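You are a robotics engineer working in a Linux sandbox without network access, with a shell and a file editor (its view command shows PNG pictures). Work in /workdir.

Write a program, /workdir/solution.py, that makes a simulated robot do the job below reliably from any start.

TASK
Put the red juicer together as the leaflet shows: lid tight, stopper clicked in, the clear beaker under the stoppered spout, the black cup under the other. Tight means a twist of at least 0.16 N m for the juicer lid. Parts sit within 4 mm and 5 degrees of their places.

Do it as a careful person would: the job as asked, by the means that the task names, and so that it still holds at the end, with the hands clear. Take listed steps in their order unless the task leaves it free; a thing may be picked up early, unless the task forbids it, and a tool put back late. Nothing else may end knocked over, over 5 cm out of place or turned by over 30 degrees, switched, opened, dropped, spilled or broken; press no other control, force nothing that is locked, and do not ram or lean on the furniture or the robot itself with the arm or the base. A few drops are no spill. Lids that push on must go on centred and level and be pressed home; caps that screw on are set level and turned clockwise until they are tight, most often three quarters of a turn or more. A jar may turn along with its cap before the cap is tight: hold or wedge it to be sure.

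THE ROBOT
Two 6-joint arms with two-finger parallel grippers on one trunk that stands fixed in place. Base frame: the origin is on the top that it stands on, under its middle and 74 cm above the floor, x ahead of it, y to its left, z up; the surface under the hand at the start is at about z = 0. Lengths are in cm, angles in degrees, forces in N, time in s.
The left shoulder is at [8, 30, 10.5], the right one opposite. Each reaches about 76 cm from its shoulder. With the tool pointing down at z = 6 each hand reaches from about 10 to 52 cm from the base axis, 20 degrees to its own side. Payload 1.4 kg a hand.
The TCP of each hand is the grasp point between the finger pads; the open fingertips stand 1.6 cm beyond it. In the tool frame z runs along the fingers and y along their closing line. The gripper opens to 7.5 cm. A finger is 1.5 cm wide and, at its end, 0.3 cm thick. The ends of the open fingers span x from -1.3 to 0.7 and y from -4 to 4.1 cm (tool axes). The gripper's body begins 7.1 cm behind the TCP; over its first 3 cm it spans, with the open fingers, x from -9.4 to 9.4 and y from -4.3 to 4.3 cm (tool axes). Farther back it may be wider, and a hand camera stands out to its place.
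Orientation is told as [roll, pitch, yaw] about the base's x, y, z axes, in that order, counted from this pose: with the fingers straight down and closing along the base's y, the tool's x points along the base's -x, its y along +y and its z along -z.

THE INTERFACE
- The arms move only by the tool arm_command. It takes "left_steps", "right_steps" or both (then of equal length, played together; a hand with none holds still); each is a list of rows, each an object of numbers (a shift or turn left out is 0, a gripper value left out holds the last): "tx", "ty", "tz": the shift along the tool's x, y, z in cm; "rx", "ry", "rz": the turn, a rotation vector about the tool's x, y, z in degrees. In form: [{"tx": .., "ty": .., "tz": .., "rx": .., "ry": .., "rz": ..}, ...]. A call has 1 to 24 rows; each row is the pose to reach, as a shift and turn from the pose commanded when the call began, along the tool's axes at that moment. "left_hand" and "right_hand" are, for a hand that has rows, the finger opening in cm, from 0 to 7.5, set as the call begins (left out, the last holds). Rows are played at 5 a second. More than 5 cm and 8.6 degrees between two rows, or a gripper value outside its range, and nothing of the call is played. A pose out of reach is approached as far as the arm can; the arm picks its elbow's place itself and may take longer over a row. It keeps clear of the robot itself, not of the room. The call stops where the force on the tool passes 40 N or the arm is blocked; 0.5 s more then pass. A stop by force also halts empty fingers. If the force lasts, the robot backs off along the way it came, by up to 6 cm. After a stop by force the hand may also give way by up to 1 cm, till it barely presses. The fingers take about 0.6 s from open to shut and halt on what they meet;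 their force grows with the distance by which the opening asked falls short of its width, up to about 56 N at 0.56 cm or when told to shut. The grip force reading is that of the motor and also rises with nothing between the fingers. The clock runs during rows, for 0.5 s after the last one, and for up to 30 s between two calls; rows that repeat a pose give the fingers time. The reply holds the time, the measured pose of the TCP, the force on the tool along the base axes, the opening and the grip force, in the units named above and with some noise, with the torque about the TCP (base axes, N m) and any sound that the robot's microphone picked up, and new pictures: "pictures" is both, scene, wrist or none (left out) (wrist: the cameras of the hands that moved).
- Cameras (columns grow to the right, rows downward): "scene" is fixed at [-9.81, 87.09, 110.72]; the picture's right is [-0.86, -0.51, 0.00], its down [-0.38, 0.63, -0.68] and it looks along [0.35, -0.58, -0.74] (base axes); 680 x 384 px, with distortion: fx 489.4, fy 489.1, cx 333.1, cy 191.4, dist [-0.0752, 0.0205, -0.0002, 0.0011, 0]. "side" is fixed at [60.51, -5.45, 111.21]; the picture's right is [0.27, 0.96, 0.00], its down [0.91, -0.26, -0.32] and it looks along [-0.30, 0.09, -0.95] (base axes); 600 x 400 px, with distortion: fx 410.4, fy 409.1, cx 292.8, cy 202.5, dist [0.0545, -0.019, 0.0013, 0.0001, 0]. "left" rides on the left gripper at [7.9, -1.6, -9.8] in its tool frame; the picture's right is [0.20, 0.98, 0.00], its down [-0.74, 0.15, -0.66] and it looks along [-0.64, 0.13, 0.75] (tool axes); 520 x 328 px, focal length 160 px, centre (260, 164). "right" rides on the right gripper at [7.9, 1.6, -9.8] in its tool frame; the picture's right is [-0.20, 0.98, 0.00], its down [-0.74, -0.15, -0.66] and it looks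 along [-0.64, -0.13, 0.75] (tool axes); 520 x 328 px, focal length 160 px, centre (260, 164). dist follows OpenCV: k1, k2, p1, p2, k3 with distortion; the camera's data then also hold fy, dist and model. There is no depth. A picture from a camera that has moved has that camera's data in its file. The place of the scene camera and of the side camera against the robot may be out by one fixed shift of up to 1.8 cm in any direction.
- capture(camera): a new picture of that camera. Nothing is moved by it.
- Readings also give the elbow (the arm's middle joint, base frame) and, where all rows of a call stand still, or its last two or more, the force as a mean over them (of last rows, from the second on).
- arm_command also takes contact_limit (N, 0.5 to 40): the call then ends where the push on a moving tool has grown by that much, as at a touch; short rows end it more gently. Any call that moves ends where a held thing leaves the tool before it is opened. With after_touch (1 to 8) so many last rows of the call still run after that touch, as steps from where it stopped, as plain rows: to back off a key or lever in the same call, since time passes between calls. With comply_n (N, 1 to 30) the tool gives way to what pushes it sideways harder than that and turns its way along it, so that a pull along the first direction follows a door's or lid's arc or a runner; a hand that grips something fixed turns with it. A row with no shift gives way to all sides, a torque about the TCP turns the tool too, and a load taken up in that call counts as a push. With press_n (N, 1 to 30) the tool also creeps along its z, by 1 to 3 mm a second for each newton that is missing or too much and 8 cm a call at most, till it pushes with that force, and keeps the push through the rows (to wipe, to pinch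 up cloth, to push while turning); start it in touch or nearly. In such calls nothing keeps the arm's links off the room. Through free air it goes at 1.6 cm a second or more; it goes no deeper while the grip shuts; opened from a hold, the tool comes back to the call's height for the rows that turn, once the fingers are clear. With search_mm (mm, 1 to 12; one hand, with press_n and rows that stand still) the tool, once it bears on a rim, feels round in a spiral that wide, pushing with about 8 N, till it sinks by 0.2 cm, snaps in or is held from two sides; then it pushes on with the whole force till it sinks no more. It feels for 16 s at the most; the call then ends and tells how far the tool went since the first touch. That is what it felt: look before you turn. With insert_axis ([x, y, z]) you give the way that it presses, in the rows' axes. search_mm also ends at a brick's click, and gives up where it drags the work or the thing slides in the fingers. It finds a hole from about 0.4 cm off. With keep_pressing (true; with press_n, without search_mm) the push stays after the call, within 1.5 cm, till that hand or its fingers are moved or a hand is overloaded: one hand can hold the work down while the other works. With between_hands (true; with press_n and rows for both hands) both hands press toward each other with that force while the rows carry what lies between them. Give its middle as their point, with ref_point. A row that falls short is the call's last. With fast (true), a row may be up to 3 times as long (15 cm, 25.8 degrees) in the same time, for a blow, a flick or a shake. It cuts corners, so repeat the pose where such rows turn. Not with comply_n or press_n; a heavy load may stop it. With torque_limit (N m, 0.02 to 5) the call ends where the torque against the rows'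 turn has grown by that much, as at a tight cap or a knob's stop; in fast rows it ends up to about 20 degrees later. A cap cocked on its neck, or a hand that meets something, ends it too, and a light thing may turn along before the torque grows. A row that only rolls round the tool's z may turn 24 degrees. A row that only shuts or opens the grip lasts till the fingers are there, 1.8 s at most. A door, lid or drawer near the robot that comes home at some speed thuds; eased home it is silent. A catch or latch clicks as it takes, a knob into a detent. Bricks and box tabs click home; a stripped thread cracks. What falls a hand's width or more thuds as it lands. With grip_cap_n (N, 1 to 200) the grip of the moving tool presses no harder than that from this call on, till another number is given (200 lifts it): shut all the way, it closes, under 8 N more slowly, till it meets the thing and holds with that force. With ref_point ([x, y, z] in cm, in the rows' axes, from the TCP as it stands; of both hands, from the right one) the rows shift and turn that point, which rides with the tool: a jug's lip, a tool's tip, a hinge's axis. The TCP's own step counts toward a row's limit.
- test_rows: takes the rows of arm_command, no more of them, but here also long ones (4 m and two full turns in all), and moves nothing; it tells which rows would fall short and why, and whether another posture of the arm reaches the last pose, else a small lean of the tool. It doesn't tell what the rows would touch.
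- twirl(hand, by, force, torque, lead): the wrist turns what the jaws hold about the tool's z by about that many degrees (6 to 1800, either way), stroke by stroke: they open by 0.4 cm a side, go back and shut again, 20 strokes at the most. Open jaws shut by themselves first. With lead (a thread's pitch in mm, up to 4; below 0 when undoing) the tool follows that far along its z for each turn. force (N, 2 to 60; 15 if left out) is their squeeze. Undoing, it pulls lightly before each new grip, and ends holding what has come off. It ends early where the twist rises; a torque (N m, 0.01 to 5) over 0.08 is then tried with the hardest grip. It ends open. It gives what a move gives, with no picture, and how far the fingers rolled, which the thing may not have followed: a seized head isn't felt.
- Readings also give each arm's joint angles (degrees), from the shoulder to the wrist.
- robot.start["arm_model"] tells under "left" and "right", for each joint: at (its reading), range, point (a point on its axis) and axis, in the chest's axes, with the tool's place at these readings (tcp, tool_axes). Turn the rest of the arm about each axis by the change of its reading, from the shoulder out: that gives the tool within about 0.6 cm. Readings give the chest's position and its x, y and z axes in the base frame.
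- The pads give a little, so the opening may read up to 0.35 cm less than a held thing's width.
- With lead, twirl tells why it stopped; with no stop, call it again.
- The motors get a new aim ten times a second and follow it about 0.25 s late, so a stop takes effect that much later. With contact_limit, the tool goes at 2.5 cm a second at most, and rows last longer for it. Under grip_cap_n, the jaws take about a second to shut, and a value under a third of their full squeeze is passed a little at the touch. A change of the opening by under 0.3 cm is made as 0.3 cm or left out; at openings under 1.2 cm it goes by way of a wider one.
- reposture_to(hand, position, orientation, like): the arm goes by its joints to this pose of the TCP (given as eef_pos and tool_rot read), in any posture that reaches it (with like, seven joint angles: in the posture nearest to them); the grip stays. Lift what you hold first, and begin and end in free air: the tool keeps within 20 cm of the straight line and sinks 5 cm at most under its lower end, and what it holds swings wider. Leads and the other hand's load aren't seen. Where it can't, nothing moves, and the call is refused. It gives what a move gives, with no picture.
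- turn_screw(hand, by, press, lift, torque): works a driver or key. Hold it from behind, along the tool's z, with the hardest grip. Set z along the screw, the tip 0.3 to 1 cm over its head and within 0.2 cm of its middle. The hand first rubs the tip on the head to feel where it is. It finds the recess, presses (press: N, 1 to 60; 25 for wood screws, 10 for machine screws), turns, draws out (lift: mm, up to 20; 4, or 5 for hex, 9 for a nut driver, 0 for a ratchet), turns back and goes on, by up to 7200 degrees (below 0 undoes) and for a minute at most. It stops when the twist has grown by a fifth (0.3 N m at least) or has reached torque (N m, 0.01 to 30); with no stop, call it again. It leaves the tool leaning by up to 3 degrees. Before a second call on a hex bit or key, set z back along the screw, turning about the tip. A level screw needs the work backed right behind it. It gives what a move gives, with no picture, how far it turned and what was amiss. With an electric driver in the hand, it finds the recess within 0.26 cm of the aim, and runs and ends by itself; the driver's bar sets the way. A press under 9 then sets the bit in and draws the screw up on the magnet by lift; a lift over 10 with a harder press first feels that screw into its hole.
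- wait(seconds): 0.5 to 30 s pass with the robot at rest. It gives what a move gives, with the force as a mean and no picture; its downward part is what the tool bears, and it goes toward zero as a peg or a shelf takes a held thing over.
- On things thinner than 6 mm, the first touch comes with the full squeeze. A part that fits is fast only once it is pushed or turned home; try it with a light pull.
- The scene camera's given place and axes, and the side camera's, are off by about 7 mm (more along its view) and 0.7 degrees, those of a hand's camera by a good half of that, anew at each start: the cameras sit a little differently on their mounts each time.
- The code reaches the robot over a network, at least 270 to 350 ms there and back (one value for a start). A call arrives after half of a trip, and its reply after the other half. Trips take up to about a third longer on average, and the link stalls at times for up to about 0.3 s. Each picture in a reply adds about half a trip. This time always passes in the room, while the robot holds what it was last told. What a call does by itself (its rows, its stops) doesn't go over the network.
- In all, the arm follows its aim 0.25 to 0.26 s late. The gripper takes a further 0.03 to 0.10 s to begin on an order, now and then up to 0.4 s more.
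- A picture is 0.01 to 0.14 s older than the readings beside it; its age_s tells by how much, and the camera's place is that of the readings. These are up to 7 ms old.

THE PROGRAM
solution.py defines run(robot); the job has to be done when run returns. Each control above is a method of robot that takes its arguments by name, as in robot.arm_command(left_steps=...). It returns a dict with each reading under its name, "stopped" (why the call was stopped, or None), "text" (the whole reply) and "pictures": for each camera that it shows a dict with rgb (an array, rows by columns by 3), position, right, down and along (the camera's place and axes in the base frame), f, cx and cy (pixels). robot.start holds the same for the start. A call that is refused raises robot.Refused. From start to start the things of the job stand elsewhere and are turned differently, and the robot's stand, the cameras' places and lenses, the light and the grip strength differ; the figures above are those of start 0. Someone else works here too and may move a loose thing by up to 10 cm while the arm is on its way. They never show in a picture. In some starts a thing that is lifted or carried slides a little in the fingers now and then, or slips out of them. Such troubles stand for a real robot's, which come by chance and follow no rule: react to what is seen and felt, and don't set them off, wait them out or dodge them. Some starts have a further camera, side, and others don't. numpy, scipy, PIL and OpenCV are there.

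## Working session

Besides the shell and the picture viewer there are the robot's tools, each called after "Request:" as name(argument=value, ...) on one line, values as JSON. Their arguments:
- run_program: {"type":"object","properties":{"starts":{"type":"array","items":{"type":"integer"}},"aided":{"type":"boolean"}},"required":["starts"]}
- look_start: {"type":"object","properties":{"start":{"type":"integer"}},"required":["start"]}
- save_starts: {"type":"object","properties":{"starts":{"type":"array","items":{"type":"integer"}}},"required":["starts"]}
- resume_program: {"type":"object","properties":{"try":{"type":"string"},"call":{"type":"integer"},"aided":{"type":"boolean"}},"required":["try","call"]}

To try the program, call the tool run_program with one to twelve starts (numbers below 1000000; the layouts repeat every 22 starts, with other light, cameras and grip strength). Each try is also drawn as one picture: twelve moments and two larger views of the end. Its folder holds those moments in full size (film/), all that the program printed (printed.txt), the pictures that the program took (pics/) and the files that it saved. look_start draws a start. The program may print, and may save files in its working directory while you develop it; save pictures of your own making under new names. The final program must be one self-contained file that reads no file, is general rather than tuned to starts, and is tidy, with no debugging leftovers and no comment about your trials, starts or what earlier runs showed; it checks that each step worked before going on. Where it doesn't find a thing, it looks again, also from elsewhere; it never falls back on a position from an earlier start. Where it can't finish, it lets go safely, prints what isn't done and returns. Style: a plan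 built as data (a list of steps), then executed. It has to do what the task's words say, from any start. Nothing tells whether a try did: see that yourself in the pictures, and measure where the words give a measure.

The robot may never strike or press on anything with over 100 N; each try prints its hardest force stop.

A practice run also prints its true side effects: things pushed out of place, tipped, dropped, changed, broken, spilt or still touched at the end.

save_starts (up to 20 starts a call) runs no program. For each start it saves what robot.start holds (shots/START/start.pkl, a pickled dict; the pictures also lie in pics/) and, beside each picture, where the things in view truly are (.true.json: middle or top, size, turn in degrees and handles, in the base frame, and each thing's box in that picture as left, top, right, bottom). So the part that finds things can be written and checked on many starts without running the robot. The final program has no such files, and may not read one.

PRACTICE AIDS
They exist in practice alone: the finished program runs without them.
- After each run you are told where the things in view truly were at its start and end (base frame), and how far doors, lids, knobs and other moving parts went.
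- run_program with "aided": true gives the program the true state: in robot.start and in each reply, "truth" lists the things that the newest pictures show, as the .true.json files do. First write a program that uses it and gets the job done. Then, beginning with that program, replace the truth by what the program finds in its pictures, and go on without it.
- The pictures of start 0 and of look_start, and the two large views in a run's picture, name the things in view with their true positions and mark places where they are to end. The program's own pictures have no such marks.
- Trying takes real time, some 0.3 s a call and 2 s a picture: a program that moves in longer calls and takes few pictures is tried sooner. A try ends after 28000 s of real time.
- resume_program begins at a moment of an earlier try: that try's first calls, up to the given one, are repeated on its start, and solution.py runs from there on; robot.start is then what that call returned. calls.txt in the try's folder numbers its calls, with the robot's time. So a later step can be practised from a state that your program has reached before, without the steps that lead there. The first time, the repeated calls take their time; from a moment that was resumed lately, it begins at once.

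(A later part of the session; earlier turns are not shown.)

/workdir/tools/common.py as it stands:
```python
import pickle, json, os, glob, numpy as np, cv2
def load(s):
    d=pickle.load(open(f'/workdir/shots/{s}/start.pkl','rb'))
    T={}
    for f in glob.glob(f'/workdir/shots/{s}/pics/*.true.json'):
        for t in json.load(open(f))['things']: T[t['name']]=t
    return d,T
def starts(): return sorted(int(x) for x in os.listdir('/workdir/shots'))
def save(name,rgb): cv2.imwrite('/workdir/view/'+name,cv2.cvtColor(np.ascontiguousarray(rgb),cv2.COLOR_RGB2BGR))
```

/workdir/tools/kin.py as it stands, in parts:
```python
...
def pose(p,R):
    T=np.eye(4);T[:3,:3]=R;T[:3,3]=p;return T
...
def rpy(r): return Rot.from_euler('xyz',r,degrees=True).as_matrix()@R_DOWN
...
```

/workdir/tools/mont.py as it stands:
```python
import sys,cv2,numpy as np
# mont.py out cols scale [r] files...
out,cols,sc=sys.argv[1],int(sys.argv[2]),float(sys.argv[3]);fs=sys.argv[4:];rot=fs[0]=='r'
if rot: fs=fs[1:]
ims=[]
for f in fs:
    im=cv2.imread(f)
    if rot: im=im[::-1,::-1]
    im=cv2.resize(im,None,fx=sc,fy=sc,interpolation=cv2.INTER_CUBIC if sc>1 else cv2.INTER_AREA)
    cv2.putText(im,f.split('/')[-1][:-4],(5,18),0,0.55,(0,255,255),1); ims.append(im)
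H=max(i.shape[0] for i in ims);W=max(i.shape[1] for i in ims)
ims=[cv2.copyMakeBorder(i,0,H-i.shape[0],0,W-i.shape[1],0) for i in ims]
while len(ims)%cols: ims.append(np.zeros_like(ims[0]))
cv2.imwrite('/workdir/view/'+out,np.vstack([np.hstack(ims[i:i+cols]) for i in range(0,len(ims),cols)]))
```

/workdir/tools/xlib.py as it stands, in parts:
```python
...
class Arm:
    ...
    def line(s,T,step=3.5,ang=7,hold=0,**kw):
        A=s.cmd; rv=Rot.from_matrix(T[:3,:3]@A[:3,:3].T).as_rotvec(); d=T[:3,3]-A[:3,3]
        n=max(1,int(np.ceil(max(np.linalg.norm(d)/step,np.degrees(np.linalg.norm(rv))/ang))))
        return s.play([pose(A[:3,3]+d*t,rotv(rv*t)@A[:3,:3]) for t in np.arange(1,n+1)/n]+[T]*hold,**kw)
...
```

```bash
cd /workdir; cat tools/fit0.py tools/pm.py tools/models0.py tools/p.json; cat tools/err.py tools/err3.py
```

```text
from common import *
from models0 import *
import kin, time
from scipy import ndimage as ndi
np.set_printoptions(precision=2,suppress=True,linewidth=170)
class View:
    def __init__(s,p,cam,width=7.5):
        s.rgb=p['rgb'];s.name=cam;s.f=p['f'];s.c=np.array([p['cx']-.5,p['cy']-.5])
        u,_,v=np.linalg.svd(np.array([p['right'],p['down'],p['along']]).T)
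        s.T0=pose(p['position'],u@v);s.T=s.T0.copy();s.width=width
        im=s.rgb.astype(np.float32); H,W=im.shape[:2]
        s.mask=np.zeros((H,W),np.uint8)
        dark=(cv2.GaussianBlur(im,(0,0),1).max(2)<0.55*np.percentile(im[:,:,1],70))
        k=width/7.5
        poly=np.array([(150,0),(150-15*k,55),(175-42*k,75),(205-35*k,125),(255-47*k,184),(265+47*k,198),(310+95*k,115),(355+25*k,60),(365,0)])
        if cam=='right': poly[:,0]=520-poly[:,0]
        poly=[520,328]-poly
        cv2.fillPoly(s.mask,[np.int32(poly)],1)
        ok=(s.mask==0)&(im.max(2)-im.min(2)<0.25*im.max(2))
        lum=im.mean(2); ok&=lum>np.percentile(lum[ok],50)
        s.white=np.median(im[ok],0); s.im=cv2.GaussianBlur(im/s.white,(0,0),0.7)
        g=s.im[:,:,2]; gx=cv2.Sobel(g,5,1,0)/8;gy=cv2.Sobel(g,5,0,1)/8
        mag=np.hypot(gx,gy);ang=np.arctan2(gy,gx); s.E=[]
        for k in range(16):
            e=(mag>0.04)&(np.cos(ang-k*np.pi/8)>0.9)
            s.E.append(cv2.distanceTransform((~e).astype(np.uint8),cv2.DIST_L2,3))
        s.E=np.array(s.E)
    def proj(s,X,T=None):
        T=s.T if T is None else T
        Y=(X-T[:3,3])@T[:3,:3]; return Y[:,:2]/np.maximum(Y[:,2:],1e-3)*s.f+s.c,Y[:,2]
    def rays(s,u): return unit(np.c_[(u-s.c)/s.f,np.ones(len(u))])@s.T[:3,:3].T
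def shade(things,eye,rays):
    D=[];P=[]
    for n,T in things.items():
        e=apply(inverse(T),eye);r=rays@T[:3,:3]
        C=np.vstack([p.corners for p in M[n]]);c=(C.min(0)+C.max(0))/2;rad=np.linalg.norm(C-c,axis=1).max()+.1
        near=np.linalg.norm(np.cross(r,c-e),axis=1)<rad
        if not near.any(): continue
        for p in M[n]:
            h=np.sort(p.hits(e,r[near]),axis=1)[:,:1 if p.paint[3]==1 else 4]
            d=np.full((len(r),h.shape[1]),np.inf);d[near]=h;D.append(d);P+=[p.paint]*h.shape[1]
    if not D: return np.ones((len(rays),3))
    D=np.hstack(D);P=np.array(P);o=np.argsort(D,1)[:,:8]
    al=np.where(np.isfinite(np.take_along_axis(D,o,1)),P[o,3],0);tr=np.cumprod(np.c_[np.ones(len(D)),1-al],1)
    return ((al*tr[:,:-1])[:,:,None]*P[o,:3]).sum(1)+tr[:,-1:]
def samples(v,things,px=4):
    X=[];Tn=[];own=[]
    for n,T in things.items():
        d=np.linalg.norm(T[:3,3]+3*UP-v.T[:3,3])
        for k,p in enumerate(M[n]):
            if not p.exact: continue
            x,t=p.outline(apply(inverse(T),v.T[:3,3]),px*d/v.f)
            X.append(apply(T,x));Tn.append(t@T[:3,:3].T);own+=[(n,k)]*len(x)
    X=np.vstack(X);Tn=np.vstack(Tn);own=np.array(own,object)
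    u,z=v.proj(X);H,W=v.mask.shape
    ok=(z>2)&(u[:,0]>2)&(u[:,0]<W-3)&(u[:,1]>2)&(u[:,1]<H-3)
    ok[ok]=v.mask[np.int32(u[ok,1]),np.int32(u[ok,0])]==0
    X,Tn,own,u=X[ok],Tn[ok],own[ok],u[ok]
    t=unit(v.proj(X+.01*Tn)[0]-u);n=np.c_[-t[:,1],t[:,0]]
    c=shade(things,v.T[:3,3],v.rays(np.vstack([u-.03*n,u+.03*n])));a,b=c[:len(u)],c[len(u):]
    flip=(b-a).sum(1)<0;n[flip]*=-1;d=np.where(flip[:,None],a-b,b-a)
    ok=np.linalg.norm(d,axis=1)>0.05
    return X[ok],u[ok],n[ok],d[ok],own[ok]
def dudx(v,X):
    R=v.T[:3,:3];Y=(X-v.T[:3,3])@R;z=Y[:,2]
    A=np.zeros((len(X),2,3));A[:,0,0]=A[:,1,1]=v.f/z;A[:,:,2]=-v.f*Y[:,:2]/z[:,None]**2
    return A@R.T
def measure(v,u,n,d,R):
    ts=np.arange(-R-1,R+1.01,.5);P=(u[:,None]+ts[None,:,None]*n[:,None]).astype(np.float32)
    I=cv2.remap(v.im,P[...,0],P[...,1],cv2.INTER_CUBIC,borderMode=cv2.BORDER_REPLICATE)
    c=np.linalg.norm(d,axis=1);I=(I*unit(d)[:,None]).sum(2);g=(I[:,2:]-I[:,:-2]);ts=ts[1:-1]
    pk=(g[:,1:-1]>=g[:,2:])&(g[:,1:-1]>g[:,:-2]);sc=np.where(pk,np.minimum(g[:,1:-1]/(0.15*c[:,None]),1)*np.exp(-.5*(ts[1:-1]/(.6*R))**2),0)
    k=sc.argmax(1)+1;i=np.arange(len(u));a,b,e=g[i,k-1],g[i,k],g[i,k+1]
    off=ts[k]+.25*(a-e)/np.minimum(a-2*b+e,-1e-9)
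    w=np.clip(b/(0.15*c),0,1)**2*np.minimum(c/.5,1)*(sc.max(1)>.05)
    return np.where(w>0,off,0),w
def coarse(v,things,sig,rng):
    X,u,n,d,own=samples(v,things,6);ok=d[:,2]>.3;X,u,n=X[ok],u[ok],n[ok]
    if len(X)<20: return
    A=dudx(v,X);J=-np.concatenate([A,np.cross((X-v.T[:3,3])[:,None],A)],2)
    k=np.int32(np.round(np.arctan2(n[:,1],n[:,0])/(np.pi/8)))%16;H,W=v.mask.shape
    pts=rng.normal(size=(3000,6))*sig
    for s in (6,5,4,3,3,2,2,1.5):
        U=u[None]+(pts@J.reshape(-1,6).T).reshape(len(pts),-1,2)
        D=v.E[k[None],np.clip(np.int32(U[...,1]+.5),0,H-1),np.clip(np.int32(U[...,0]+.5),0,W-1)]
        sc=np.exp(-D/s).mean(1)-.003*((pts/sig)**2).sum(1);el=pts[np.argsort(-sc)[:30]]
        pts=np.vstack([el,el[rng.integers(0,30,800)]+.5*(el[rng.integers(0,30,800)]-el[rng.integers(0,30,800)])+rng.normal(size=(800,6))*sig*.03*s/2])
    v.T=nudged(v.T,el[0])
def fine(v,things,sig,Rs=(5,4,3,2,2)):
    for R in Rs:
        X,u,n,d,own=samples(v,things)
        if len(X)<20: return 0,0
        off,w=measure(v,u,n,d,R);G=np.einsum('ni,nij->nj',n,dudx(v,X));J=-np.c_[G,np.cross(X-v.T[:3,3],G)]
        x=np.zeros(6);x0=twist_between(v.T,v.T0)
        for it in range(5):
            r=off-J@x;ww=w/(1+(r/(R/4))**2)*.3
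            Hs=J.T@(J*ww[:,None])+np.diag(1/sig**2);x=np.linalg.solve(Hs,J.T@(ww*off)+x0/sig**2)
        v.T=nudged(v.T,x)
    v.cov=np.linalg.inv(Hs)
    return np.mean((np.abs(r)<1)&(w>0)),len(X)
def draw(v,things,sc=1.5,gam=.7):
    im=cv2.resize((255*(v.rgb/255.)**gam).astype(np.uint8),None,fx=sc,fy=sc,interpolation=cv2.INTER_CUBIC)
    X,u,n,d,own=samples(v,things,5 if sc<3 else 3)
    for p in (u+.5)*sc-.5: cv2.circle(im,np.int32(p*4),3,(0,255,255),-1,cv2.LINE_AA,2)
    return np.ascontiguousarray(im[::-1,::-1])
def dataset(run,upto=999):
    L=pickle.load(open(f'/workdir/runs/{run}/log.pkl','rb'));out=[];last=None;T={}
    for n,kw,r,a,b in L[::-1]: T.update({k:x for k,x in true_poses(r.get('truth',[])).items() if k not in T})
    for i,(n,kw,r,a,b) in enumerate(L[:upto]):
        if 'left_eef_pos' in r: last=r
        T={**T,**true_poses(r.get('truth',[]))}
        for c,p in r['pictures'].items():
            if c in('left','right'):
                v=View(p,c,last[c+'_grip_width']);v.run=run;v.i=i;v.read=last;v.things=T;v.look=kw.get('look');out.append(v)
    return out
SIG=np.r_[[.8]*3,[np.radians(3)]*3]
if __name__=='__main__':
    rng=np.random.default_rng(0);V=dataset('006_start0')+dataset('006_start8')+dataset('005_start4',112)
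    for k,v in enumerate(V):
        t=time.time();coarse(v,v.things,SIG,rng);coarse(v,v.things,SIG/2,rng);v.q=fine(v,v.things,SIG);e=twist_between(v.T0,v.T)
        print(k,v.run[-1],v.name[0],'%.2f %d'%v.q,e[:3],np.degrees(e[3:]),end=' | ' if k%2==0 else '\n');del v.E
    pickle.dump(V,open('/tmp/V.pkl','wb'))
from models0 import *
class P(dict):
    def __call__(s,k,v): return s.setdefault(k,v)
def ring(paint,r0,r1,z0,z1,**k): return Lathe(paint,(r0,z0),(r1,z0),(r1,z1),(r0,z1),(r0,z0),**k)
def build(p):
    m={}
    m['cup']=[Lathe(BLACK,(0,0),(p('cup_r0',3.0),0),(p('cup_r1',3.5),p('cup_h',10.5)),(3.3,p('cup_h',10.5)))]
    m['beaker']=[Lathe(FROST,(0,0),(p('bk_r0',3.0),0),(p('bk_r1',3.5),p('bk_h',10.5)))]
    a,b=p('hop_ri',2.4),p('hop_ro',2.7)
    m['hopper']=[Lathe(RED,(a,0),(b,0),(b,p('hop_z1',2.2)),(p('hop_r2',5.45),p('hop_z2',4.2)),(p('hop_r',5.5),p('hop_h',5.2)),(5.3,p('hop_h',5.2)),(p('hop_r3',2.3),p('hop_z3',2.4)),(a,0))]
    m['strainer']=[Lathe(ORANGE,(3.75,p('st_z',4.8)),(p('st_ro0',3.9),p('st_z',4.8)),(p('st_ro',4.1),p('st_h',6.4)),(3.85,p('st_h',6.4)),(3.75,p('st_z',4.8))),
        Lathe(ORANGE,(p('st_bi',2.35),0),(p('st_bo',2.7),0),(p('st_bo1',2.85),p('st_bz',.8)),(p('st_bi',2.35)+.15,p('st_bz',.8)),(p('st_bi',2.35),0)),Lathe((.75,.75,.75,1),(2.75,.7),(3.85,4.55),exact=False)]
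    w=[ring(BLACK,p('w_oi',5.5),p('w_oo',5.95),0,p('w_oh',.35)),Lathe(BLACK,(p('w_ii',3.1),0),(p('w_io',3.6),0),(p('w_io1',3.6),p('w_ih',.8)),(p('w_ii',3.1)+.15,p('w_ih',.8)),(p('w_ii',3.1),0)),
       Lathe(BLACK,(p('w_ti0',4.2),p('w_tz',4.1)),(p('w_to0',4.55),p('w_tz',4.1)),(p('w_to',4.55),p('w_h',5)),(p('w_ti',4.2),p('w_h',5)),(p('w_ti0',4.2),p('w_tz',4.1)))]
    for a in (45,135,225,315):
        w.append(box(BLACK,(3.1,5.6),(-p('w_sw',.2),p('w_sw',.2)),(0,p('w_oh',.35)),yaw=a))
        w.append(Hull(BLACK,np.array([(r+d,y,z) for r,z in((p('w_p0',3.2),.5),(p('w_p1',4.2),3.9)) for d in(0,p('w_pd',.4)) for y in(-p('w_pw',.18),p('w_pw',.18))])@about_z(a).T))
    for a in (45,225):
        w.append(Hull(GREEN,np.array([(r,y,z) for r,z in((p('w_g0',4.2),.4),(p('w_g1',5.9),.4),(p('w_g1',5.9),p('w_gz',3.2)),(4.5,p('w_gz1',4))) for y in(-.15,.15)])@about_z(a).T))
    m['wiper']=w
    m['pusher']=[Lathe(BLACK,(0,0),(p('pu_r0',1.8),0),(p('pu_r1',1.95),p('pu_z1',5.4)),(p('pu_rf',2.45),p('pu_z1',5.4)),(p('pu_rf',2.45),p('pu_z2',5.85)),(p('pu_rk0',1.25),p('pu_z2',5.85)),(p('pu_rk',1.2),p('pu_h',9)),(0,p('pu_h',9)))]
    m['stopper']=[Lathe(GREEN,(0,0),(p('s_r0',.65),0),(p('s_r0',.65),p('s_z',1.1)),(p('s_r1',1.1),p('s_z',1.1)),(p('s_r',1.15),p('s_h',2.5)),(0,p('s_h',2.5)))]
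    m['auger']=[Lathe(BROWN,(0,0),(p('a_r0',2.1),0),(p('a_r1',3.1),p('a_z1',5.2)),(p('a_rk0',1.1),6),(p('a_rk',1.05),p('a_h',7.4)),(0,p('a_h',7.4)))]
    c=p('l_rc',2.35)
    m['lid']=[ring(BLACK,p('l_ri',6.55),p('l_ro',6.85),p('l_z0',0),p('l_z1',.9)),Lathe(SMOKE,(6.7,0),(6.7,1.25),(c,2.0),exact=False),Lathe(SMOKE,(c,2.0),(c,p('l_h',7.5))),Lathe(SMOKE,(2.25,2.0),(2.25,7.45),exact=False),Lathe(SMOKE,(c,5),(2.9,5),exact=False)]
    f0,f1=p('d_f0',1.3),p('d_f1',1.6)
    m['drum']=[ring(BLACK,p('d_ri',6.05),p('d_ro',6.3),0,p('d_z',.7)),Lathe(SMOKE,(p('d_rw',6.2),.7),(p('d_rw',6.2),p('d_h',7.5))),Lathe(SMOKE,(6.15,.3),(6.15,7.45),exact=False),
       Lathe(BLACK,(0,6.2),(p('d_sr',1),6.2),(p('d_sr',1),p('d_sx',10.9)),(0,p('d_sx',10.9)),frame=SIDEWAYS(p('d_sz',1.4))),Lathe(BLACK,(p('d_kr',.95),2),(p('d_kr',.95),p('d_kz',3.6)),(0,p('d_kz',3.6)),frame=standing(-p('d_kx',9.4),0)),
       box(BLACK,(6.2,p('d_px',10.2)),(-p('d_py',1.4),p('d_py',1.4)),(p('d_pz0',.4),p('d_pz1',2.7)))]+[box(BLACK,(s*f0,s*f1),(6.1,p('d_fy',8.7)),(p('d_fz0',1),p('d_fz1',4.5))) for s in(-1,1)]
    pw=p('b_pow',2.6);zt=p('b_zt',12.8);zb=p('b_zb',11.2)
    px,y0,y1=p('b_px',1.2),p('b_py0',6.8),p('b_py1',9.5)
    ch=p('b_ch',.3)
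    post=[(s*x,y,z) for s in(-1,1) for z in(0,17.5) for x,y in((px-ch,y0),(px,y0+ch),(px,y1-ch),(px-ch,y1))]+[(s*(px-.4),y,p('b_ph',18)) for s in(-1,1) for y in(y0+.4,y1-.4)]
    m['base']=[rounded_prism(RED,pw,(p('b_r0',5.9),p('b_z0',.4)),(p('b_r1',6.2),3),(p('b_r2',6.15),7),(p('b_r3',5.8),zb)),rounded_prism(BLACK,pw,(p('b_r3',5.8),zb),(p('b_r4',5.75),zt-.2),(p('b_r4',5.75)-.2,zt),(2,p('b_zd',12.8))),Hull(BLACK,post),box(BLACK,(-p('b_wx',1.1),p('b_wx',1.1)),(5.5,7.3),(0,p('b_wz',12))),
       Lathe(STEEL,(p('b_br',1.3),p('b_bz',13.05)),(.5,p('b_bz',13.05)+.1)),Lathe(STEEL,(.5,13),(.5,14.8),(0,15.3),exact=False),box(BLACK,(-p('b_sx',1.2),p('b_sx',1.2)),(-p('b_sy',6.35),-6),(p('b_sz0',2.5),p('b_sz1',6.2)))]
    return m
def verts(pr):
    return pr.corners if isinstance(pr,Hull) else None
import sys; sys.path.insert(0,'/workdir/src')
from geometry import *
BLACK=(.26,.27,.28,1);RED=(.58,.13,.14,1);ORANGE=(.8,.5,.17,1);GREEN=(.38,.65,.22,1);BROWN=(.3,.24,.22,1);STEEL=(.7,.72,.75,1)
SMOKE=(.7,.68,.66,.14);FROST=(.85,.92,.95,.25);MESH=(.6,.6,.6,.5)
SIDEWAYS=lambda z:pose((0,0,z),rotation([0,-np.pi/2,0]))
M={
'cup':[Lathe(BLACK,(0,0),(3.1,0),(3.5,10.5),(3.3,10.5))],
'beaker':[Lathe(FROST,(0,0),(3.1,0),(3.5,10.5))],
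'hopper':[Lathe(RED,(1.9,0),(2.3,0),(2.5,2.2),(5.5,4.2),(5.5,5.2),(5.3,5.2),(1.9,2.2),(1.9,0))],
'strainer':[Lathe(ORANGE,(3.8,5.2),(4.1,5.2),(4.1,6.4),(3.8,6.4),(3.8,5.2)),Lathe(ORANGE,(2.3,0),(2.6,0),(2.7,.8),(2.3,.8),(2.3,0)),Lathe(MESH,(2.5,.8),(3.8,5.2),exact=False)],
'wiper':[Lathe(BLACK,(5.5,0),(5.9,0),(5.9,.4),(5.5,.4),(5.5,0)),Lathe(BLACK,(2.8,0),(3.2,0),(3.2,.8),(2.8,.8),(2.8,0)),Lathe(BLACK,(3.8,4.2),(4.1,4.2),(4.1,5),(3.8,5),(3.8,4.2))],
'pusher':[Lathe(BLACK,(0,0),(1.85,0),(1.85,5.4),(2.45,5.4),(2.45,5.8),(1.2,5.8),(1.2,9),(0,9))],
'stopper':[Lathe(GREEN,(0,0),(.6,0),(.6,1.1),(1.15,1.1),(1.15,2.5),(0,2.5))],
'auger':[Lathe(BROWN,(0,0),(2.1,0),(3.1,5.4),(1.1,6),(1.1,7.4),(0,7.4))],
'lid':[Lathe(BLACK,(6.6,0),(6.85,0),(6.85,.8),(6.6,.8),(6.6,0)),Lathe(SMOKE,(6.6,.8),(6.6,1.2),(2.3,3),(2.3,7.5))],
'drum':[Lathe(BLACK,(6.0,0),(6.3,0),(6.3,.7),(6.0,.7),(6.0,0)),Lathe(SMOKE,(6.2,.7),(6.2,7.5)),Lathe(BLACK,(0,6.2),(1,6.2),(1,10.9),(0,10.9),frame=SIDEWAYS(1.2)),Lathe(BLACK,(.9,2),(.9,3.6),(0,3.6),frame=standing(-9.4,0)),box(BLACK,(6.2,10.2),(-1.4,1.4),(0,2.3)),box(BLACK,(1.3,1.6),(6.1,8.7),(2,5)),box(BLACK,(-1.6,-1.3),(6.1,8.7),(2,5))],
'base':[rounded_prism(RED,2.6,(6.2,.3),(6.1,11.)),rounded_prism(BLACK,2.6,(6.1,11),(6.1,12.3)),box(BLACK,(-1.2,1.2),(6.8,9.6),(0,18)),Lathe(STEEL,(1.5,12.3),(1.5,12.6),(.5,12.6),(.5,14.3),(0,14.6),exact=False)],
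}
NAMES={'juicer base':'base','juicer drum':'drum','wiper frame':'wiper','juicer strainer':'strainer','auger':'auger','hopper':'hopper','pusher':'pusher','juice beaker':'beaker','pulp cup':'cup','juicer lid':'lid','spout stopper':'stopper'}
OFF={'base':(0,1.7),'drum':(-.35,1.2)}
def true_poses(truth):
    out={}
    for t in truth:
        n=NAMES.get(t['name'])
        if n and t['tilt']<3:
            T=standing(*t['centre'][:2],t['foot_top_z'][0],t['yaw']); out[n]=T@standing(*-np.array(OFF.get(n,(0,0))))
    return out
{"cup_r0": 2.9264987157602396, "cup_r1": 3.4879446113654544, "cup_h": 10.468658506465403, "bk_r0": 3.0270780636889008, "bk_r1": 3.5286478354557733, "bk_h": 10.507720034837568, "hop_ri": 2.808358736549522, "hop_ro": 2.83482206737307, "hop_z1": 2.0519209519721677, "hop_r2": 5.382580231585566, "hop_z2": 3.929193299511792, "hop_r": 5.502954273756133, "hop_h": 5.104553015905771, "hop_r3": 2.5794813651488346, "hop_z3": 2.086520528416131, "st_ri0": 3.7908062820670607, "st_z": 4.5439541059223485, "st_ro0": 4.063054187817317, "st_ro": 4.100884107309909, "st_h": 6.275445759773778, "st_ri": 3.9998505271180638, "st_bi": 2.6728013345336277, "st_bo": 2.9501452367615726, "st_bo1": 3.047228711093093, "st_bz": 0.7653390894554906, "w_oi": 5.527772889495239, "w_oo": 5.960948709006594, "w_oh": 0.4239680133761255, "w_ii": 3.06949026555579, "w_io": 3.7152219846399475, "w_io1": 3.6855886961367355, "w_ih": 0.49741716055050683, "w_ti0": 4.23729731486965, "w_tz": 3.7946471509813335, "w_to0": 4.591101605257661, "w_to": 4.586477605343565, "w_h": 4.947940426389966, "w_ti": 4.237365548489317, "pu_r0": 1.9036621785789747, "pu_r1": 2.088216963253084, "pu_z1": 5.010280540730094, "pu_rf": 2.4349456759379517, "pu_z2": 5.476681783213845, "pu_rk0": 1.3180540841694026, "pu_rk": 1.2618788498154705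, "pu_h": 8.842141097365063, "s_r0": 0.6467162636283929, "s_z": 1.1862789498608106, "s_r1": 1.144815239933692, "s_r": 1.1496065133695765, "s_h": 2.402287040219285, "a_r0": 2.3362703388843147, "a_r1": 3.1257892264868388, "a_z1": 5.061066796021986, "a_rk0": 1.094673263521232, "a_rk": 1.055223052971252, "a_h": 7.27592638362285, "l_rc": 2.491181012828607, "l_ri": 6.823482884815452, "l_ro": 6.927927974227017, "l_z0": -0.03964217757482994, "l_z1": 1.2125079428911019, "l_h": 7.406931321081705, "d_f0": 1.585451195331659, "d_f1": 1.997172978019688, "d_ri": 6.390305948819238, "d_ro": 6.544631106512833, "d_z": 0.7431335773014015, "d_rw": 6.389920313524345, "d_h": 7.451442259411517, "d_sr": 1.0777424655303425, "d_sx": 10.776219122874053, "d_sz": 1.159733769414474, "d_kr": 1.0415369760596038, "d_kz": 3.540377418000942, "d_kx": 9.217107136848536, "d_px": 10.36290479708163, "d_py": 1.6070870918635394, "d_pz0": 0.1872575791751439, "d_pz1": 2.1673061848853825, "d_fy": 8.579992871585253, "d_fz0": 0.30690026349897703, "d_fz1": 4.397428067033814, "b_pow": 2.5262043626681936, "b_zt": 12.45884457877814, "b_zb": 11.169671572056853, "b_px": 1.417149309527332, "b_py0": 7.109633875533616, "b_py1": 9.269218949896688, "b_ch": 0.23073723184620556, "b_ph": 17.96085180913768, "b_r0": 5.952764908872472, "b_z0": -0.05178772105129264, "b_r1": 6.148101269555138, "b_r2": 6.149616333710964, "b_r3": 5.88663896738436, "b_r4": 5.849863919746537, "w_sw": 0.30453835017600833, "w_p0": 3.510745578600278, "w_p1": 4.29026069520387, "w_pd": 0.32595804730566164, "w_pw": 0.28508732171631807, "w_g0": 4.165791368788912, "w_g1": 5.938773570682016, "w_gz": 3.4994623156770297, "w_gz1": 4.215028513454022, "b_zd": 12.725913804648624, "b_wx": 1.1229112803914514, "b_wz": 11.903232126795162, "b_br": 1.2840091304850398, "b_bz": 12.864765212311028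, "b_sx": 1.0961692638343847, "b_sy": 6.389746202865294, "b_sz0": 2.535740560086518, "b_sz1": 6.504042126029099}from fit0 import *
from scipy.optimize import least_squares
V=pickle.load(open('/tmp/V.pkl','rb'))
MODEL=load(0)[0]['arm_model'];K={h:kin.Kin(MODEL[h],np.array([0,-.02,10.5])) for h in MODEL}
def design(v):
    q=np.array(v.read[v.name+'_joint angles'])[[0,1,3,4,5,6]];F,J,P=K[v.name].fk(q,True);c=v.T0[:3,3];A=J[3:].T
    Jq=np.vstack([np.cross(A,c-P).T,A.T]);R=F[:3,:3]
    Jm=np.block([[R,np.zeros((3,3))],[np.zeros((3,3)),R]])
    masses=[(1,(P[1]+P[2])/2,1.5),(2,(P[2]+P[3])/2,1.0),(3,P[3],.45),(4,P[4],.4),(5,apply(F,[-3.5,0,-8]),.6)]
    tau=np.array([sum(A[j]@np.cross(p-P[j],[0,0,-m*9.81])/100 for k,p,m in masses if k>=j) for j in range(6)])
    return Jq,Jm,tau,q
if __name__=='__main__':
  for run in ('006_start0','006_start8','005_start4'):
    for h in('left','right'):
        S=[v for v in V if v.run==run and v.name==h and np.sqrt(np.diag(v.cov)[3:]).max()<np.radians(.25)]
        D=[design(v) for v in S];E=np.array([twist_between(v.T0,v.T) for v in S]);W=np.r_[[1/.1]*3,[1/np.radians(.25)]*3]
        for mode in('off','off+sag','off+sign'):
            A=np.vstack([np.c_[Jq*np.radians(1),Jm*np.r_[[1]*3,[np.radians(1)]*3],Jq*np.radians(1)*{'off':0,'off+sag':tau,'off+sign':np.tanh(tau/.1)}[mode]]*W[:,None] for Jq,Jm,tau,q in D]);b=(E*W).ravel()
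            pr=np.r_[[3]*6,[.4]*6,[1]*6];x=np.linalg.solve(A.T@A+np.diag(1/pr**2),A.T@b);r=(b-A@x).reshape(-1,6)/W
            print(run,h,len(S),mode,'q',x[:6],'m',x[6:12],'g',x[12:],'rms',r[:,:3].std(0),np.degrees(r[:,3:]).std(0))
from err import *
import sys
for v in V: v.D=design(v);v.F0=K[v.name].fk(v.D[3])
def predict(v,x,c,mode):
    k=K[v.name];Jq,Jm,tau,q=v.D;mount=inverse(v.F0)@v.T0
    dq=x[:6].copy();m=x[6:12].copy();sh=x[12:15].copy();rot=np.zeros(3)
    if 'g' in mode: dq+=c[:6]*tau
    if 's' in mode: dq+=c[6:12]*np.tanh(tau/.05)
    if 'm' in mode: m+=c[12:18]*(np.array([1,-1,1,-1,1,-1]) if v.name=='right' else 1)
    if 'r' in mode: rot=np.radians(c[18:21])
    if 'q' in mode: dq+=c[21:27]
    if 'B' in mode: rb=np.radians(c[6:9]);sh=sh+np.cross(rb,v.F0[:3,3]-[40,k.pt[0,1],10]);rot=rot+rb
    F=nudged(k.fk(q+dq),np.r_[sh,rot])
    return F@pose(m[:3],rotation(np.radians(m[3:])))@mount
G=[[v for v in V if v.run==run and v.name==h and np.sqrt(np.diag(v.cov)[3:]).max()<np.radians(.5)] for run in ('006_start0','006_start8','005_start4') for h in('left','right')]
for v in V: v.W=np.linalg.inv(np.linalg.cholesky(4*v.cov+np.diag(np.r_[[.05]*3,[np.radians(.12)]*3]**2)))
pr=np.r_[.4,.4,.4,2.5,1.5,2.5,[.3]*6,2,.6,.6];pc=np.r_[[1]*12,[.5]*6,[1]*9]
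for mode in sys.argv[1:]:
    X=np.zeros((6,15));c=np.zeros(27)
    for it in range(3):
        rows=[];rhs=[];R=[]
        for g,S in enumerate(G):
            for v in S:
                f=lambda z:twist_between(predict(v,z[:15],z[15:],mode),v.T);z=np.r_[X[g],c];r=f(z);J=np.array([(r-f(z+e*1e-3))/1e-3 for e in np.eye(42)]).T
                A=np.zeros((6,90+27));A[:,g*15:g*15+15]=J[:,:15];A[:,90:]=J[:,15:];rows.append(v.W@A);rhs.append(v.W@r);R.append(r)
        A=np.vstack(rows);b=np.concatenate(rhs);s=np.r_[np.tile(pr,6),pc];z=np.r_[X.ravel(),c];H=A.T@A+np.diag(1/s**2);d=np.linalg.solve(H,A.T@b-z/s**2);z+=d;X=z[:90].reshape(6,15);c=z[90:]
    R=np.array(R);print(mode,round(b@b+((z/s)**2).sum()+np.linalg.slogdet(H*s*s[:,None])[1]),'rms',R[:,:3].std(0),np.degrees(R[:,3:]).std(0),'c',c[np.abs(c)>1e-6])
print(X)
```

View /workdir/start0/pics/000_scene.png

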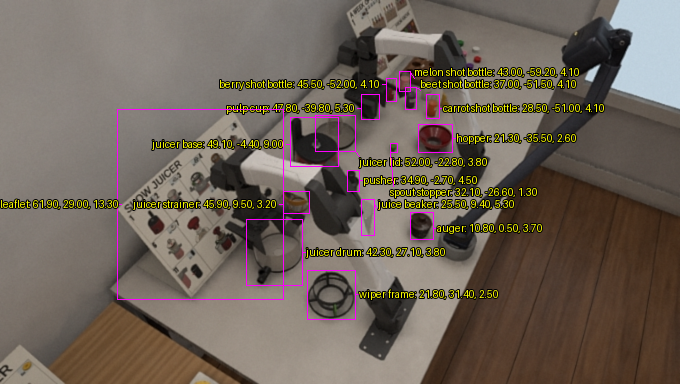

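View /workdir/start0/pics/000_side.png

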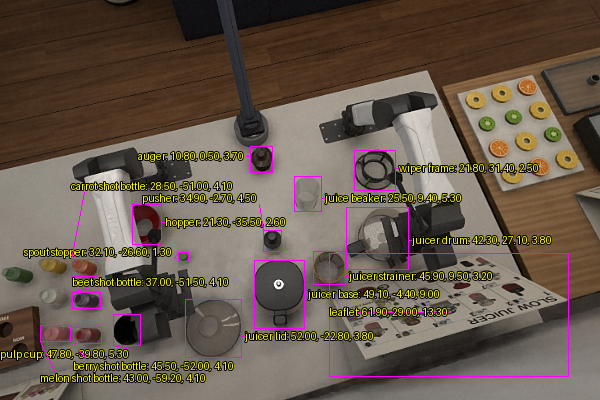

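```bash
cd /workdir; ls -t view | head -40; ls runs/004_start0/pics | head -50; cat runs/007_start0/calls.txt | head -20; cat solution.py
```

```text
a.png
b.png
sd1.png
sd0.png
sc1.png
sc0.png
000_left.json
000_left.png
000_right.json
000_right.png
000_scene.json
000_scene.png
000_side.json
000_side.png
004_left.json
004_left.png
007_left.json
007_left.png
009_left.json
009_left.png
011_left.json
011_left.png
014_left.json
014_left.png
017_left.json
017_left.png
019_left.json
019_left.png
022_left.json
022_left.png
024_left.json
024_left.png
026_left.json
026_left.png
1 1.3 s arm_command
2 3.4 s arm_command
3 4.8 s arm_command
4 6.9 s arm_command
5 9.2 s arm_command
6 11.8 s arm_command
7 13.3 s arm_command
8 13.6 s capture
9 16.4 s arm_command
10 16.8 s capture
11 19.6 s arm_command
12 20.0 s capture
13 25.4 s arm_command
14 25.7 s capture
15 28.6 s arm_command
16 28.9 s capture
17 33.1 s arm_command
18 33.5 s capture
19 35.3 s arm_command
20 36.8 s arm_command
import sys,os
sys.path.insert(0,'/workdir/tools')
from xlib import *
def run(robot):
    b=Bot(robot);L,R=b.left,b.right
    for A in (L,R):
        A.line(pose(A.cmd[:3,3]+[0,0,3],A.cmd[:3,:3]@rotv([0,np.radians(-15),0])))
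        goq(A,home(A,0))
    R.joint(tool([36,-14,36],35,75,0))
    L.joint(tool([34,4,42],-50,70,0))
    for roll in (0,45,90,-45,-90):
        L.line(tool([34,4,42],-50,70,roll),hold=2); b.shot('right')
    L.line(tool([34,4,42],-50,70,0),hand=0,hold=3); b.shot('right')
    R.joint(tool([28,-6,36],65,75,0))
    L.joint(tool([44,10,42],-28,70,0),hand=7.5)
    for roll in (0,90,-90):
        L.line(tool([44,10,42],-28,70,roll),hold=2); b.shot('right')
    goq(R,home(R,0));goq(L,home(L,0))
    R.joint(tool([50,-30,42],0,75,0)); L.joint(tool([50,0,42],-30,75,0))
    for w in (7.5,5,2.5,1,0):
        for A in (L,R):
            A.play([A.cmd]*4,hand=w); b.shot(A.h)
    b.dump()
```

```bash
cd /workdir; python - <<'E'
import cv2
ims=[cv2.resize(cv2.imread(f'runs/004_start0/pics/{k}_left.png')[::-1,::-1],None,fx=1.6,fy=1.6,interpolation=cv2.INTER_CUBIC) for k in ('011','014','019','022')]
import numpy as np
cv2.imwrite('view/a.png',np.vstack([np.hstack(ims[:2]),np.hstack(ims[2:])]))
E
```

```text
(no output)
```

View /workdir/view/a.png

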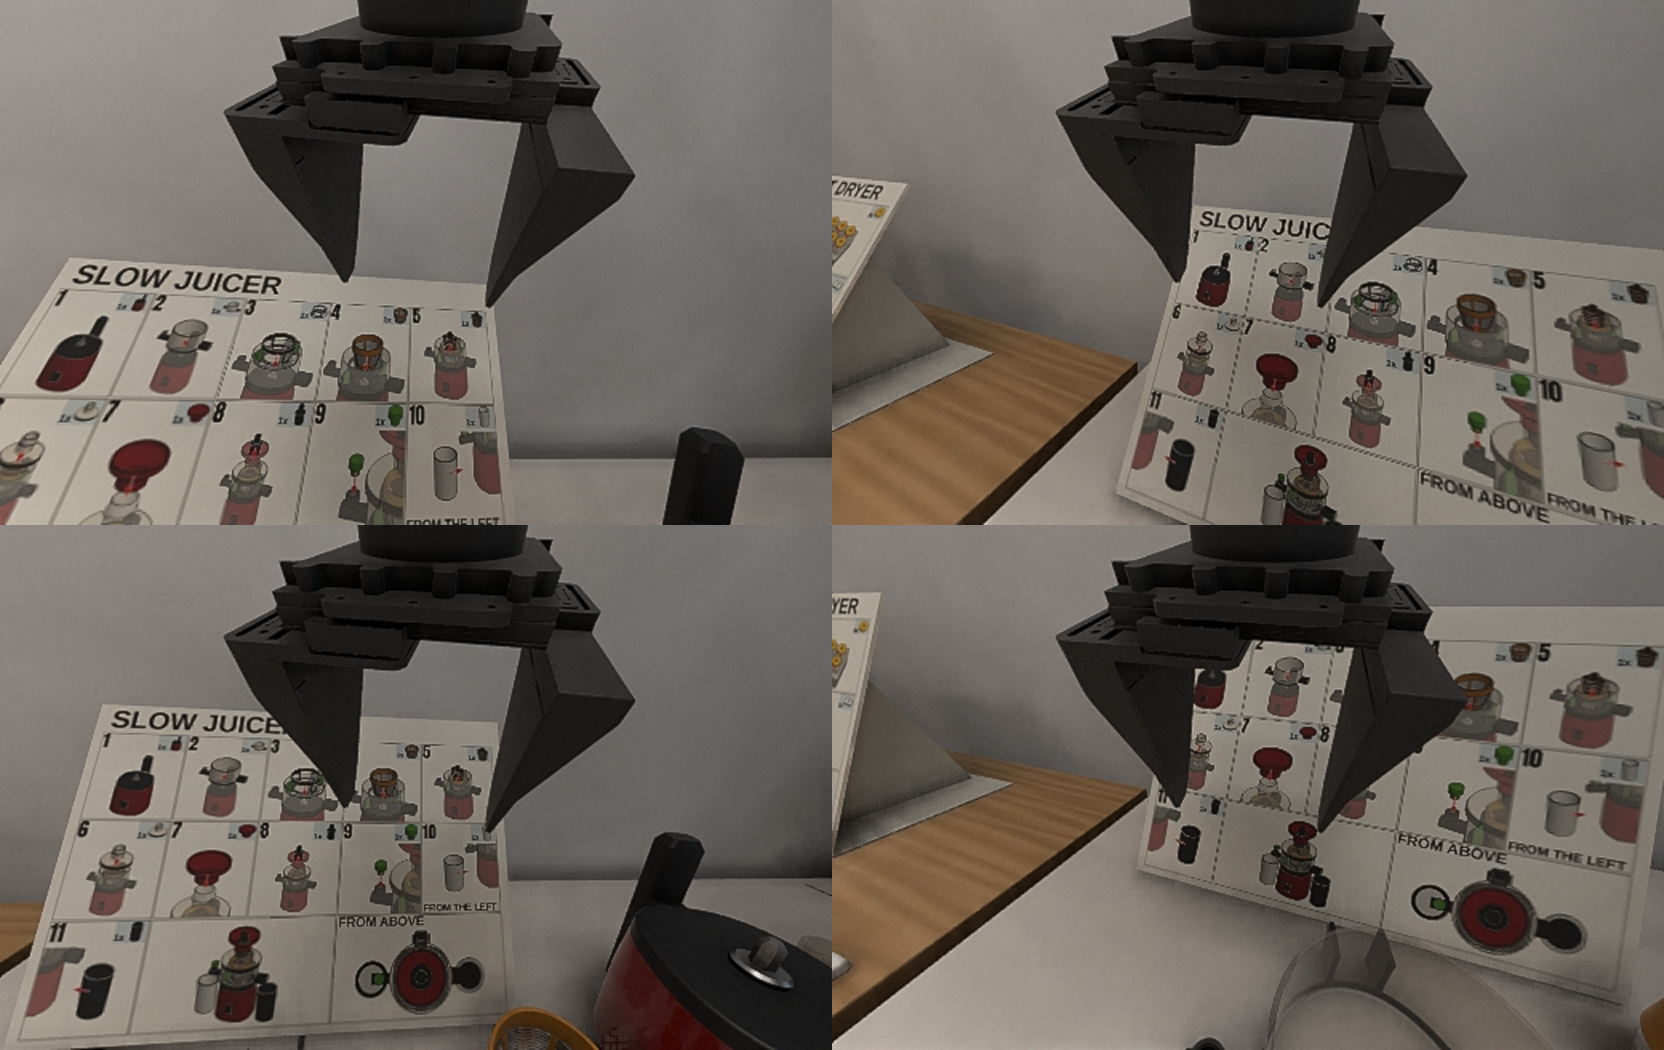

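```bash
cd /workdir/tools; cat > g3.py <<'E'
from common import *
L=pickle.load(open('/workdir/runs/007_start0/log.pkl','rb'))
C=[];last=None
for n,kw,r,a,b in L:
    if 'left_eef_pos' in r: last=r
    for c,p in r['pictures'].items(): C.append((c,p,last))
def grid(rgb,x0,x1,y0,y1,sc,gam=.5):
    im=cv2.resize((255*(rgb[y0:y1,x0:x1]/255.)**gam).astype(np.uint8),None,fx=sc,fy=sc,interpolation=cv2.INTER_CUBIC)
    for x in range((x0+19)//20*20,x1,20): cv2.line(im,(int((x-x0+.5)*sc),0),(int((x-x0+.5)*sc),8),(255,255,0));cv2.putText(im,str(x),(int((x-x0)*sc)-10,20),0,.35,(255,255,0))
    for y in range((y0+19)//20*20,y1,20): cv2.line(im,(0,int((y-y0+.5)*sc)),(8,int((y-y0+.5)*sc)),(255,255,0));cv2.putText(im,str(y),(10,int((y-y0+.5)*sc)+4),0,.35,(255,255,0))
    return im
if __name__=='__main__':
    for c,p,l in C[-10:]: print(c,l[c+'_grip_width'])
    save('a.png',np.vstack([np.hstack([grid(C[k][1]['rgb'],110,410,120,328,2.7) for k in ks]) for ks in((-10,-6),(-2,-9))]))
E
python g3.py
```

```text
left 7.5
right 7.5
left 5.0
right 5.0
left 2.5
right 2.5
left 1.0
right 1.0
left 0.0
right 0.0
```

View /workdir/view/a.png

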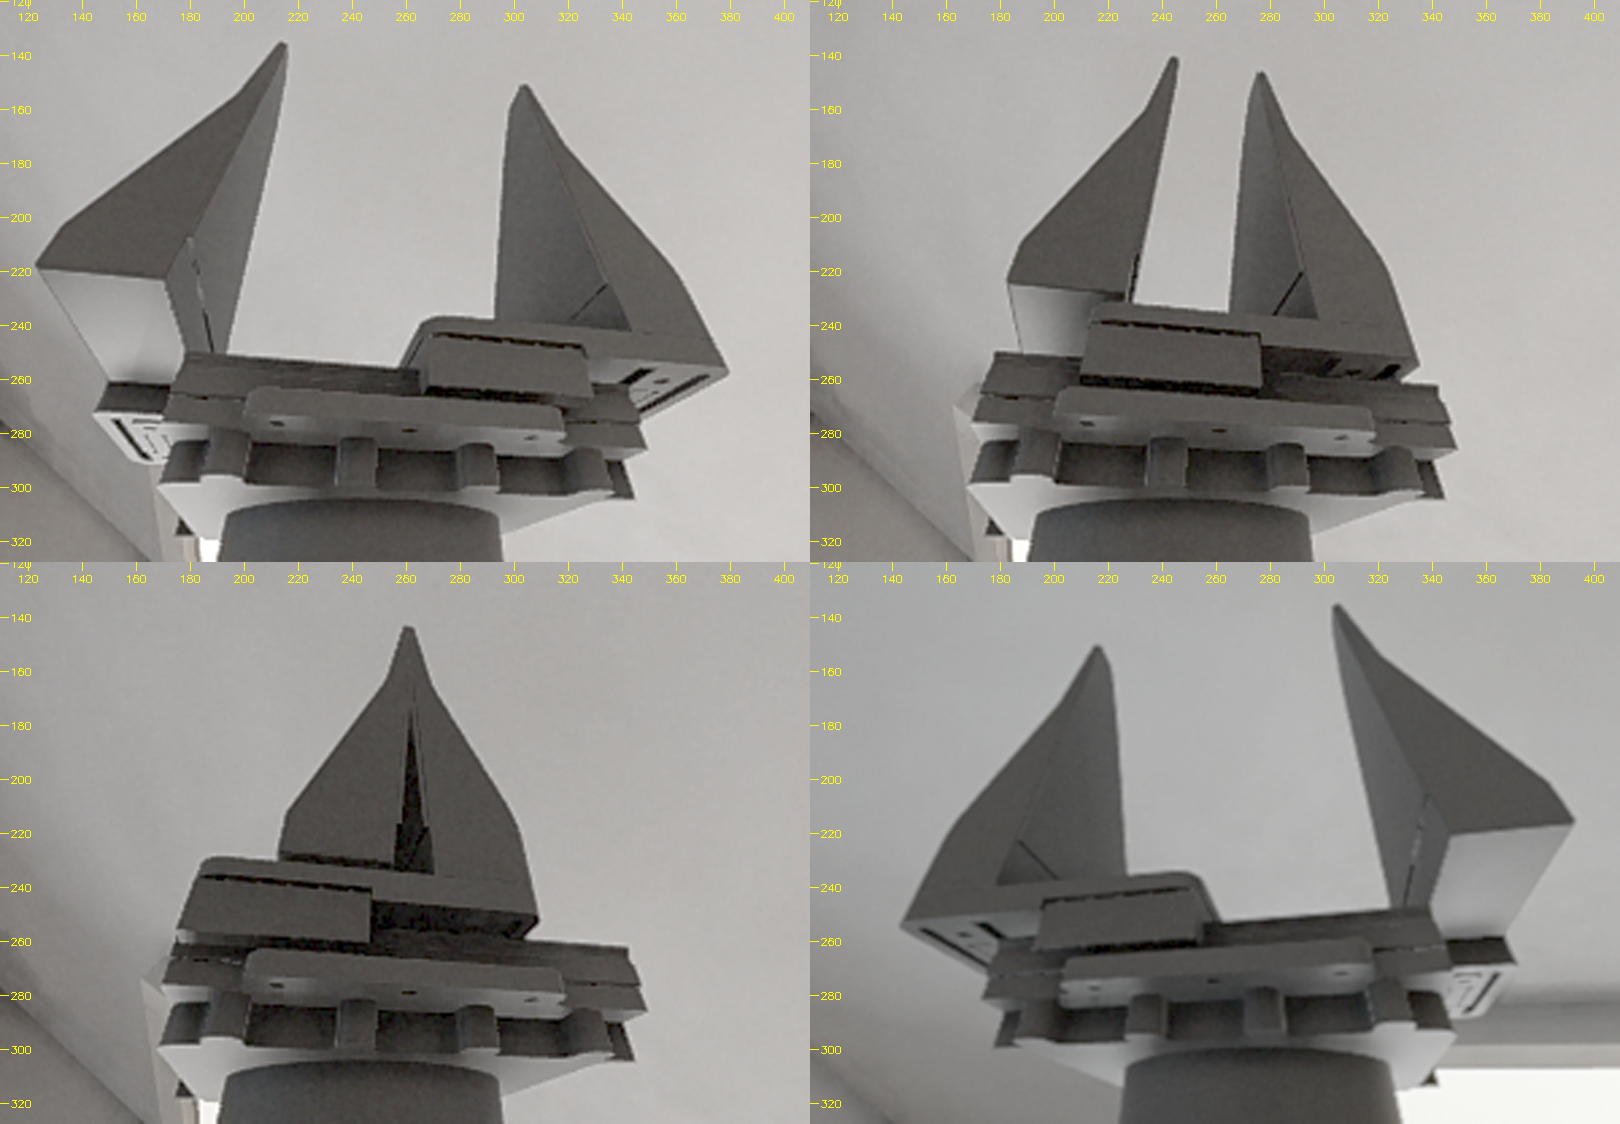

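```bash
cd /workdir/tools; cat > g4.py <<'E'
from g3 import *
import kin
np.set_printoptions(precision=2,suppress=True,linewidth=170)
c,p,l=C[-10]
T=kin.pose(l['left_eef_pos'],kin.rpy(l['left_tool_rot']));Tc=kin.pose(p['position'],np.array([p['right'],p['down'],p['along']]).T);M=np.linalg.inv(T)@Tc;print(M)
def tri(s,*obs):
    A=[];b=[]
    for w,u,v in obs:
        d=M[:3,:3]@[(u+.5-260)/160.1,(v+.5-164)/160.1,1];d/=np.linalg.norm(d);Pm=np.eye(3)-np.outer(d,d);A.append(Pm);b.append(Pm@(M[:3,3]-[0,s*w/2,0]))
    x,r=np.linalg.lstsq(np.vstack(A),np.concatenate(b),rcond=None)[:2];return x,np.sqrt(r)
for n,s,a,b in [('tipA',-1,(214.3,135.4),(244.3,141)),('knA',-1,(122.8,217.3),(182.5,222.8)),('oA',-1,(132.8,202.8),(187.6,209.1)),('kneeA',-1,(196.9,155.4),(233.6,160.6)),
  ('tipB',1,(303.9,151.4),(276.5,146.5)),('baseB',1,(379.5,257.6),(335.4,254.7)),('oB',1,(360.2,219.9),(322.5,217.6)),('kneeB',1,(319.1,174),(288.8,170.6)),('inB',1,(342.8,242.1),(296.9,237.6)),('rackB',1,(265.5,239.5),(212,234))]:
    print(n,*tri(s,(7.5,*a),(2.5,*b)))
m=load(0)[0]['arm_model']['left']
for k in m: print(k,np.array(m[k]))
E
python g4.py; ls ../runs/007_start0/pics | head -30
```

```text
[[ 0.2  -0.74 -0.64  7.8 ]
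 [ 0.98  0.15  0.13 -1.61]
 [-0.   -0.66  0.75 -9.83]
 [ 0.    0.    0.    1.  ]]
tipA [ 0.26 -0.08  1.65] [0.02]
knA [ 0.34 -2.41 -6.07] [0.01]
oA [ 0.33 -2.43 -5.33] [0.01]
kneeA [ 0.33 -0.66 -1.2 ] [0.02]
tipB [0.35 0.2  1.49] [0.01]
baseB [ 0.14  2.58 -6.8 ] [0.03]
oB [ 0.18  2.53 -4.76] [0.09]
kneeB [-0.02  1.09 -0.86] [0.07]
inB [ 0.37  0.59 -6.26] [0.]
rackB [ 0.31 -3.5  -6.45] [0.02]
at [ 0.37 25.47  0.   78.57 76.5  89.72  0.5 ]
range [[-148.  173.]
 [ -88.  118.]
 [   0.    0.]
 [   2.  175.]
 [ -88.   88.]
 [   2.  178.]
 [-118.  118.]]
point [[ 6.   30.   -4.09]
 [ 8.   29.98  0.  ]
 [ 8.   29.98  0.  ]
 [19.35 29.91 23.84]
 [44.58 29.75 23.72]
 [48.45 29.73 16.28]
 [44.47 29.74 12.79]]
axis [[ 0.    0.   -1.  ]
 [ 0.01  1.    0.  ]
 [ 0.    0.    0.  ]
 [ 0.01  1.    0.  ]
 [ 0.01  1.    0.  ]
 [ 1.   -0.01 -0.01]
 [ 0.01  0.    1.  ]]
slides [False False False False False False False]
tcp [39.95 29.66 -0.27]
tool_axes [[-1.   -0.    0.01]
 [-0.    1.   -0.  ]
 [-0.01 -0.   -1.  ]]
000_left.json
000_left.png
000_right.json
000_right.png
000_scene.json
000_scene.png
000_side.json
000_side.png
010_right.json
010_right.png
012_right.json
012_right.png
015_right.json
015_right.png
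018_right.json
018_right.png
020_right.json
020_right.png
023_right.json
023_right.png
028_right.json
028_right.png
030_right.json
030_right.png
034_right.json
034_right.png
042_left.json
042_left.png
045_right.json
045_right.png
```

```bash
cd /workdir/tools; cat >> g4.py <<'E'
def plane(s,w,a,b):
    d=[M[:3,:3]@[(u+.5-260)/160.1,(v+.5-164)/160.1,1] for u,v in(a,b)];n=np.cross(*d);n/=np.linalg.norm(n);return n,n@(M[:3,3]-[0,s*w/2,0])
def line(*pl):
    for z in(1.6,0.5,0,-1,-3,-5,-6.5):
        A=np.array([p[0][:2] for p in pl]);b=np.array([p[1]-p[0][2]*z for p in pl]);print(z,np.linalg.lstsq(A,b,rcond=None)[0],end='; ')
    print()
line(plane(1,7.5,(298.4,161),(293.2,238)),plane(1,2.5,(272.5,156.5),(264.7,235)))
line(plane(-1,7.5,(215.8,143),(193.5,250)),plane(-1,2.5,(245.5,146),(229,231)))
ims=[]
for k in (8,9,10,11,12,13,14,15,16,17,18,19):
  pass
print([(i,c) for i,(c,p,l) in enumerate(C)])
E
python g4.py | tail -3; python mont.py a.png 3 1.1 ../runs/007_start0/pics/0{10,12,15,18,20,23,28,30,34}_right.png
```

```text
1.6 [-0.88  0.17]; 0.5 [-1.76  0.2 ]; 0 [-2.16  0.21]; -1 [-2.95  0.23]; -3 [-4.55  0.26]; -5 [-6.14  0.3 ]; -6.5 [-7.33  0.33]; 
1.6 [-0.28  0.09]; 0.5 [-1.4   0.03]; 0 [-1.91  0.  ]; -1 [-2.93 -0.05]; -3 [-4.98 -0.16]; -5 [-7.03 -0.27]; -6.5 [-8.56 -0.35]; 
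[(0, 'right'), (1, 'right'), (2, 'right'), (3, 'right'), (4, 'right'), (5, 'right'), (6, 'right'), (7, 'right'), (8, 'right'), (9, 'left'), (10, 'right'), (11, 'left'), (12, 'right'), (13, 'left'), (14, 'right'), (15, 'left'), (16, 'right'), (17, 'left'), (18, 'right')]
```

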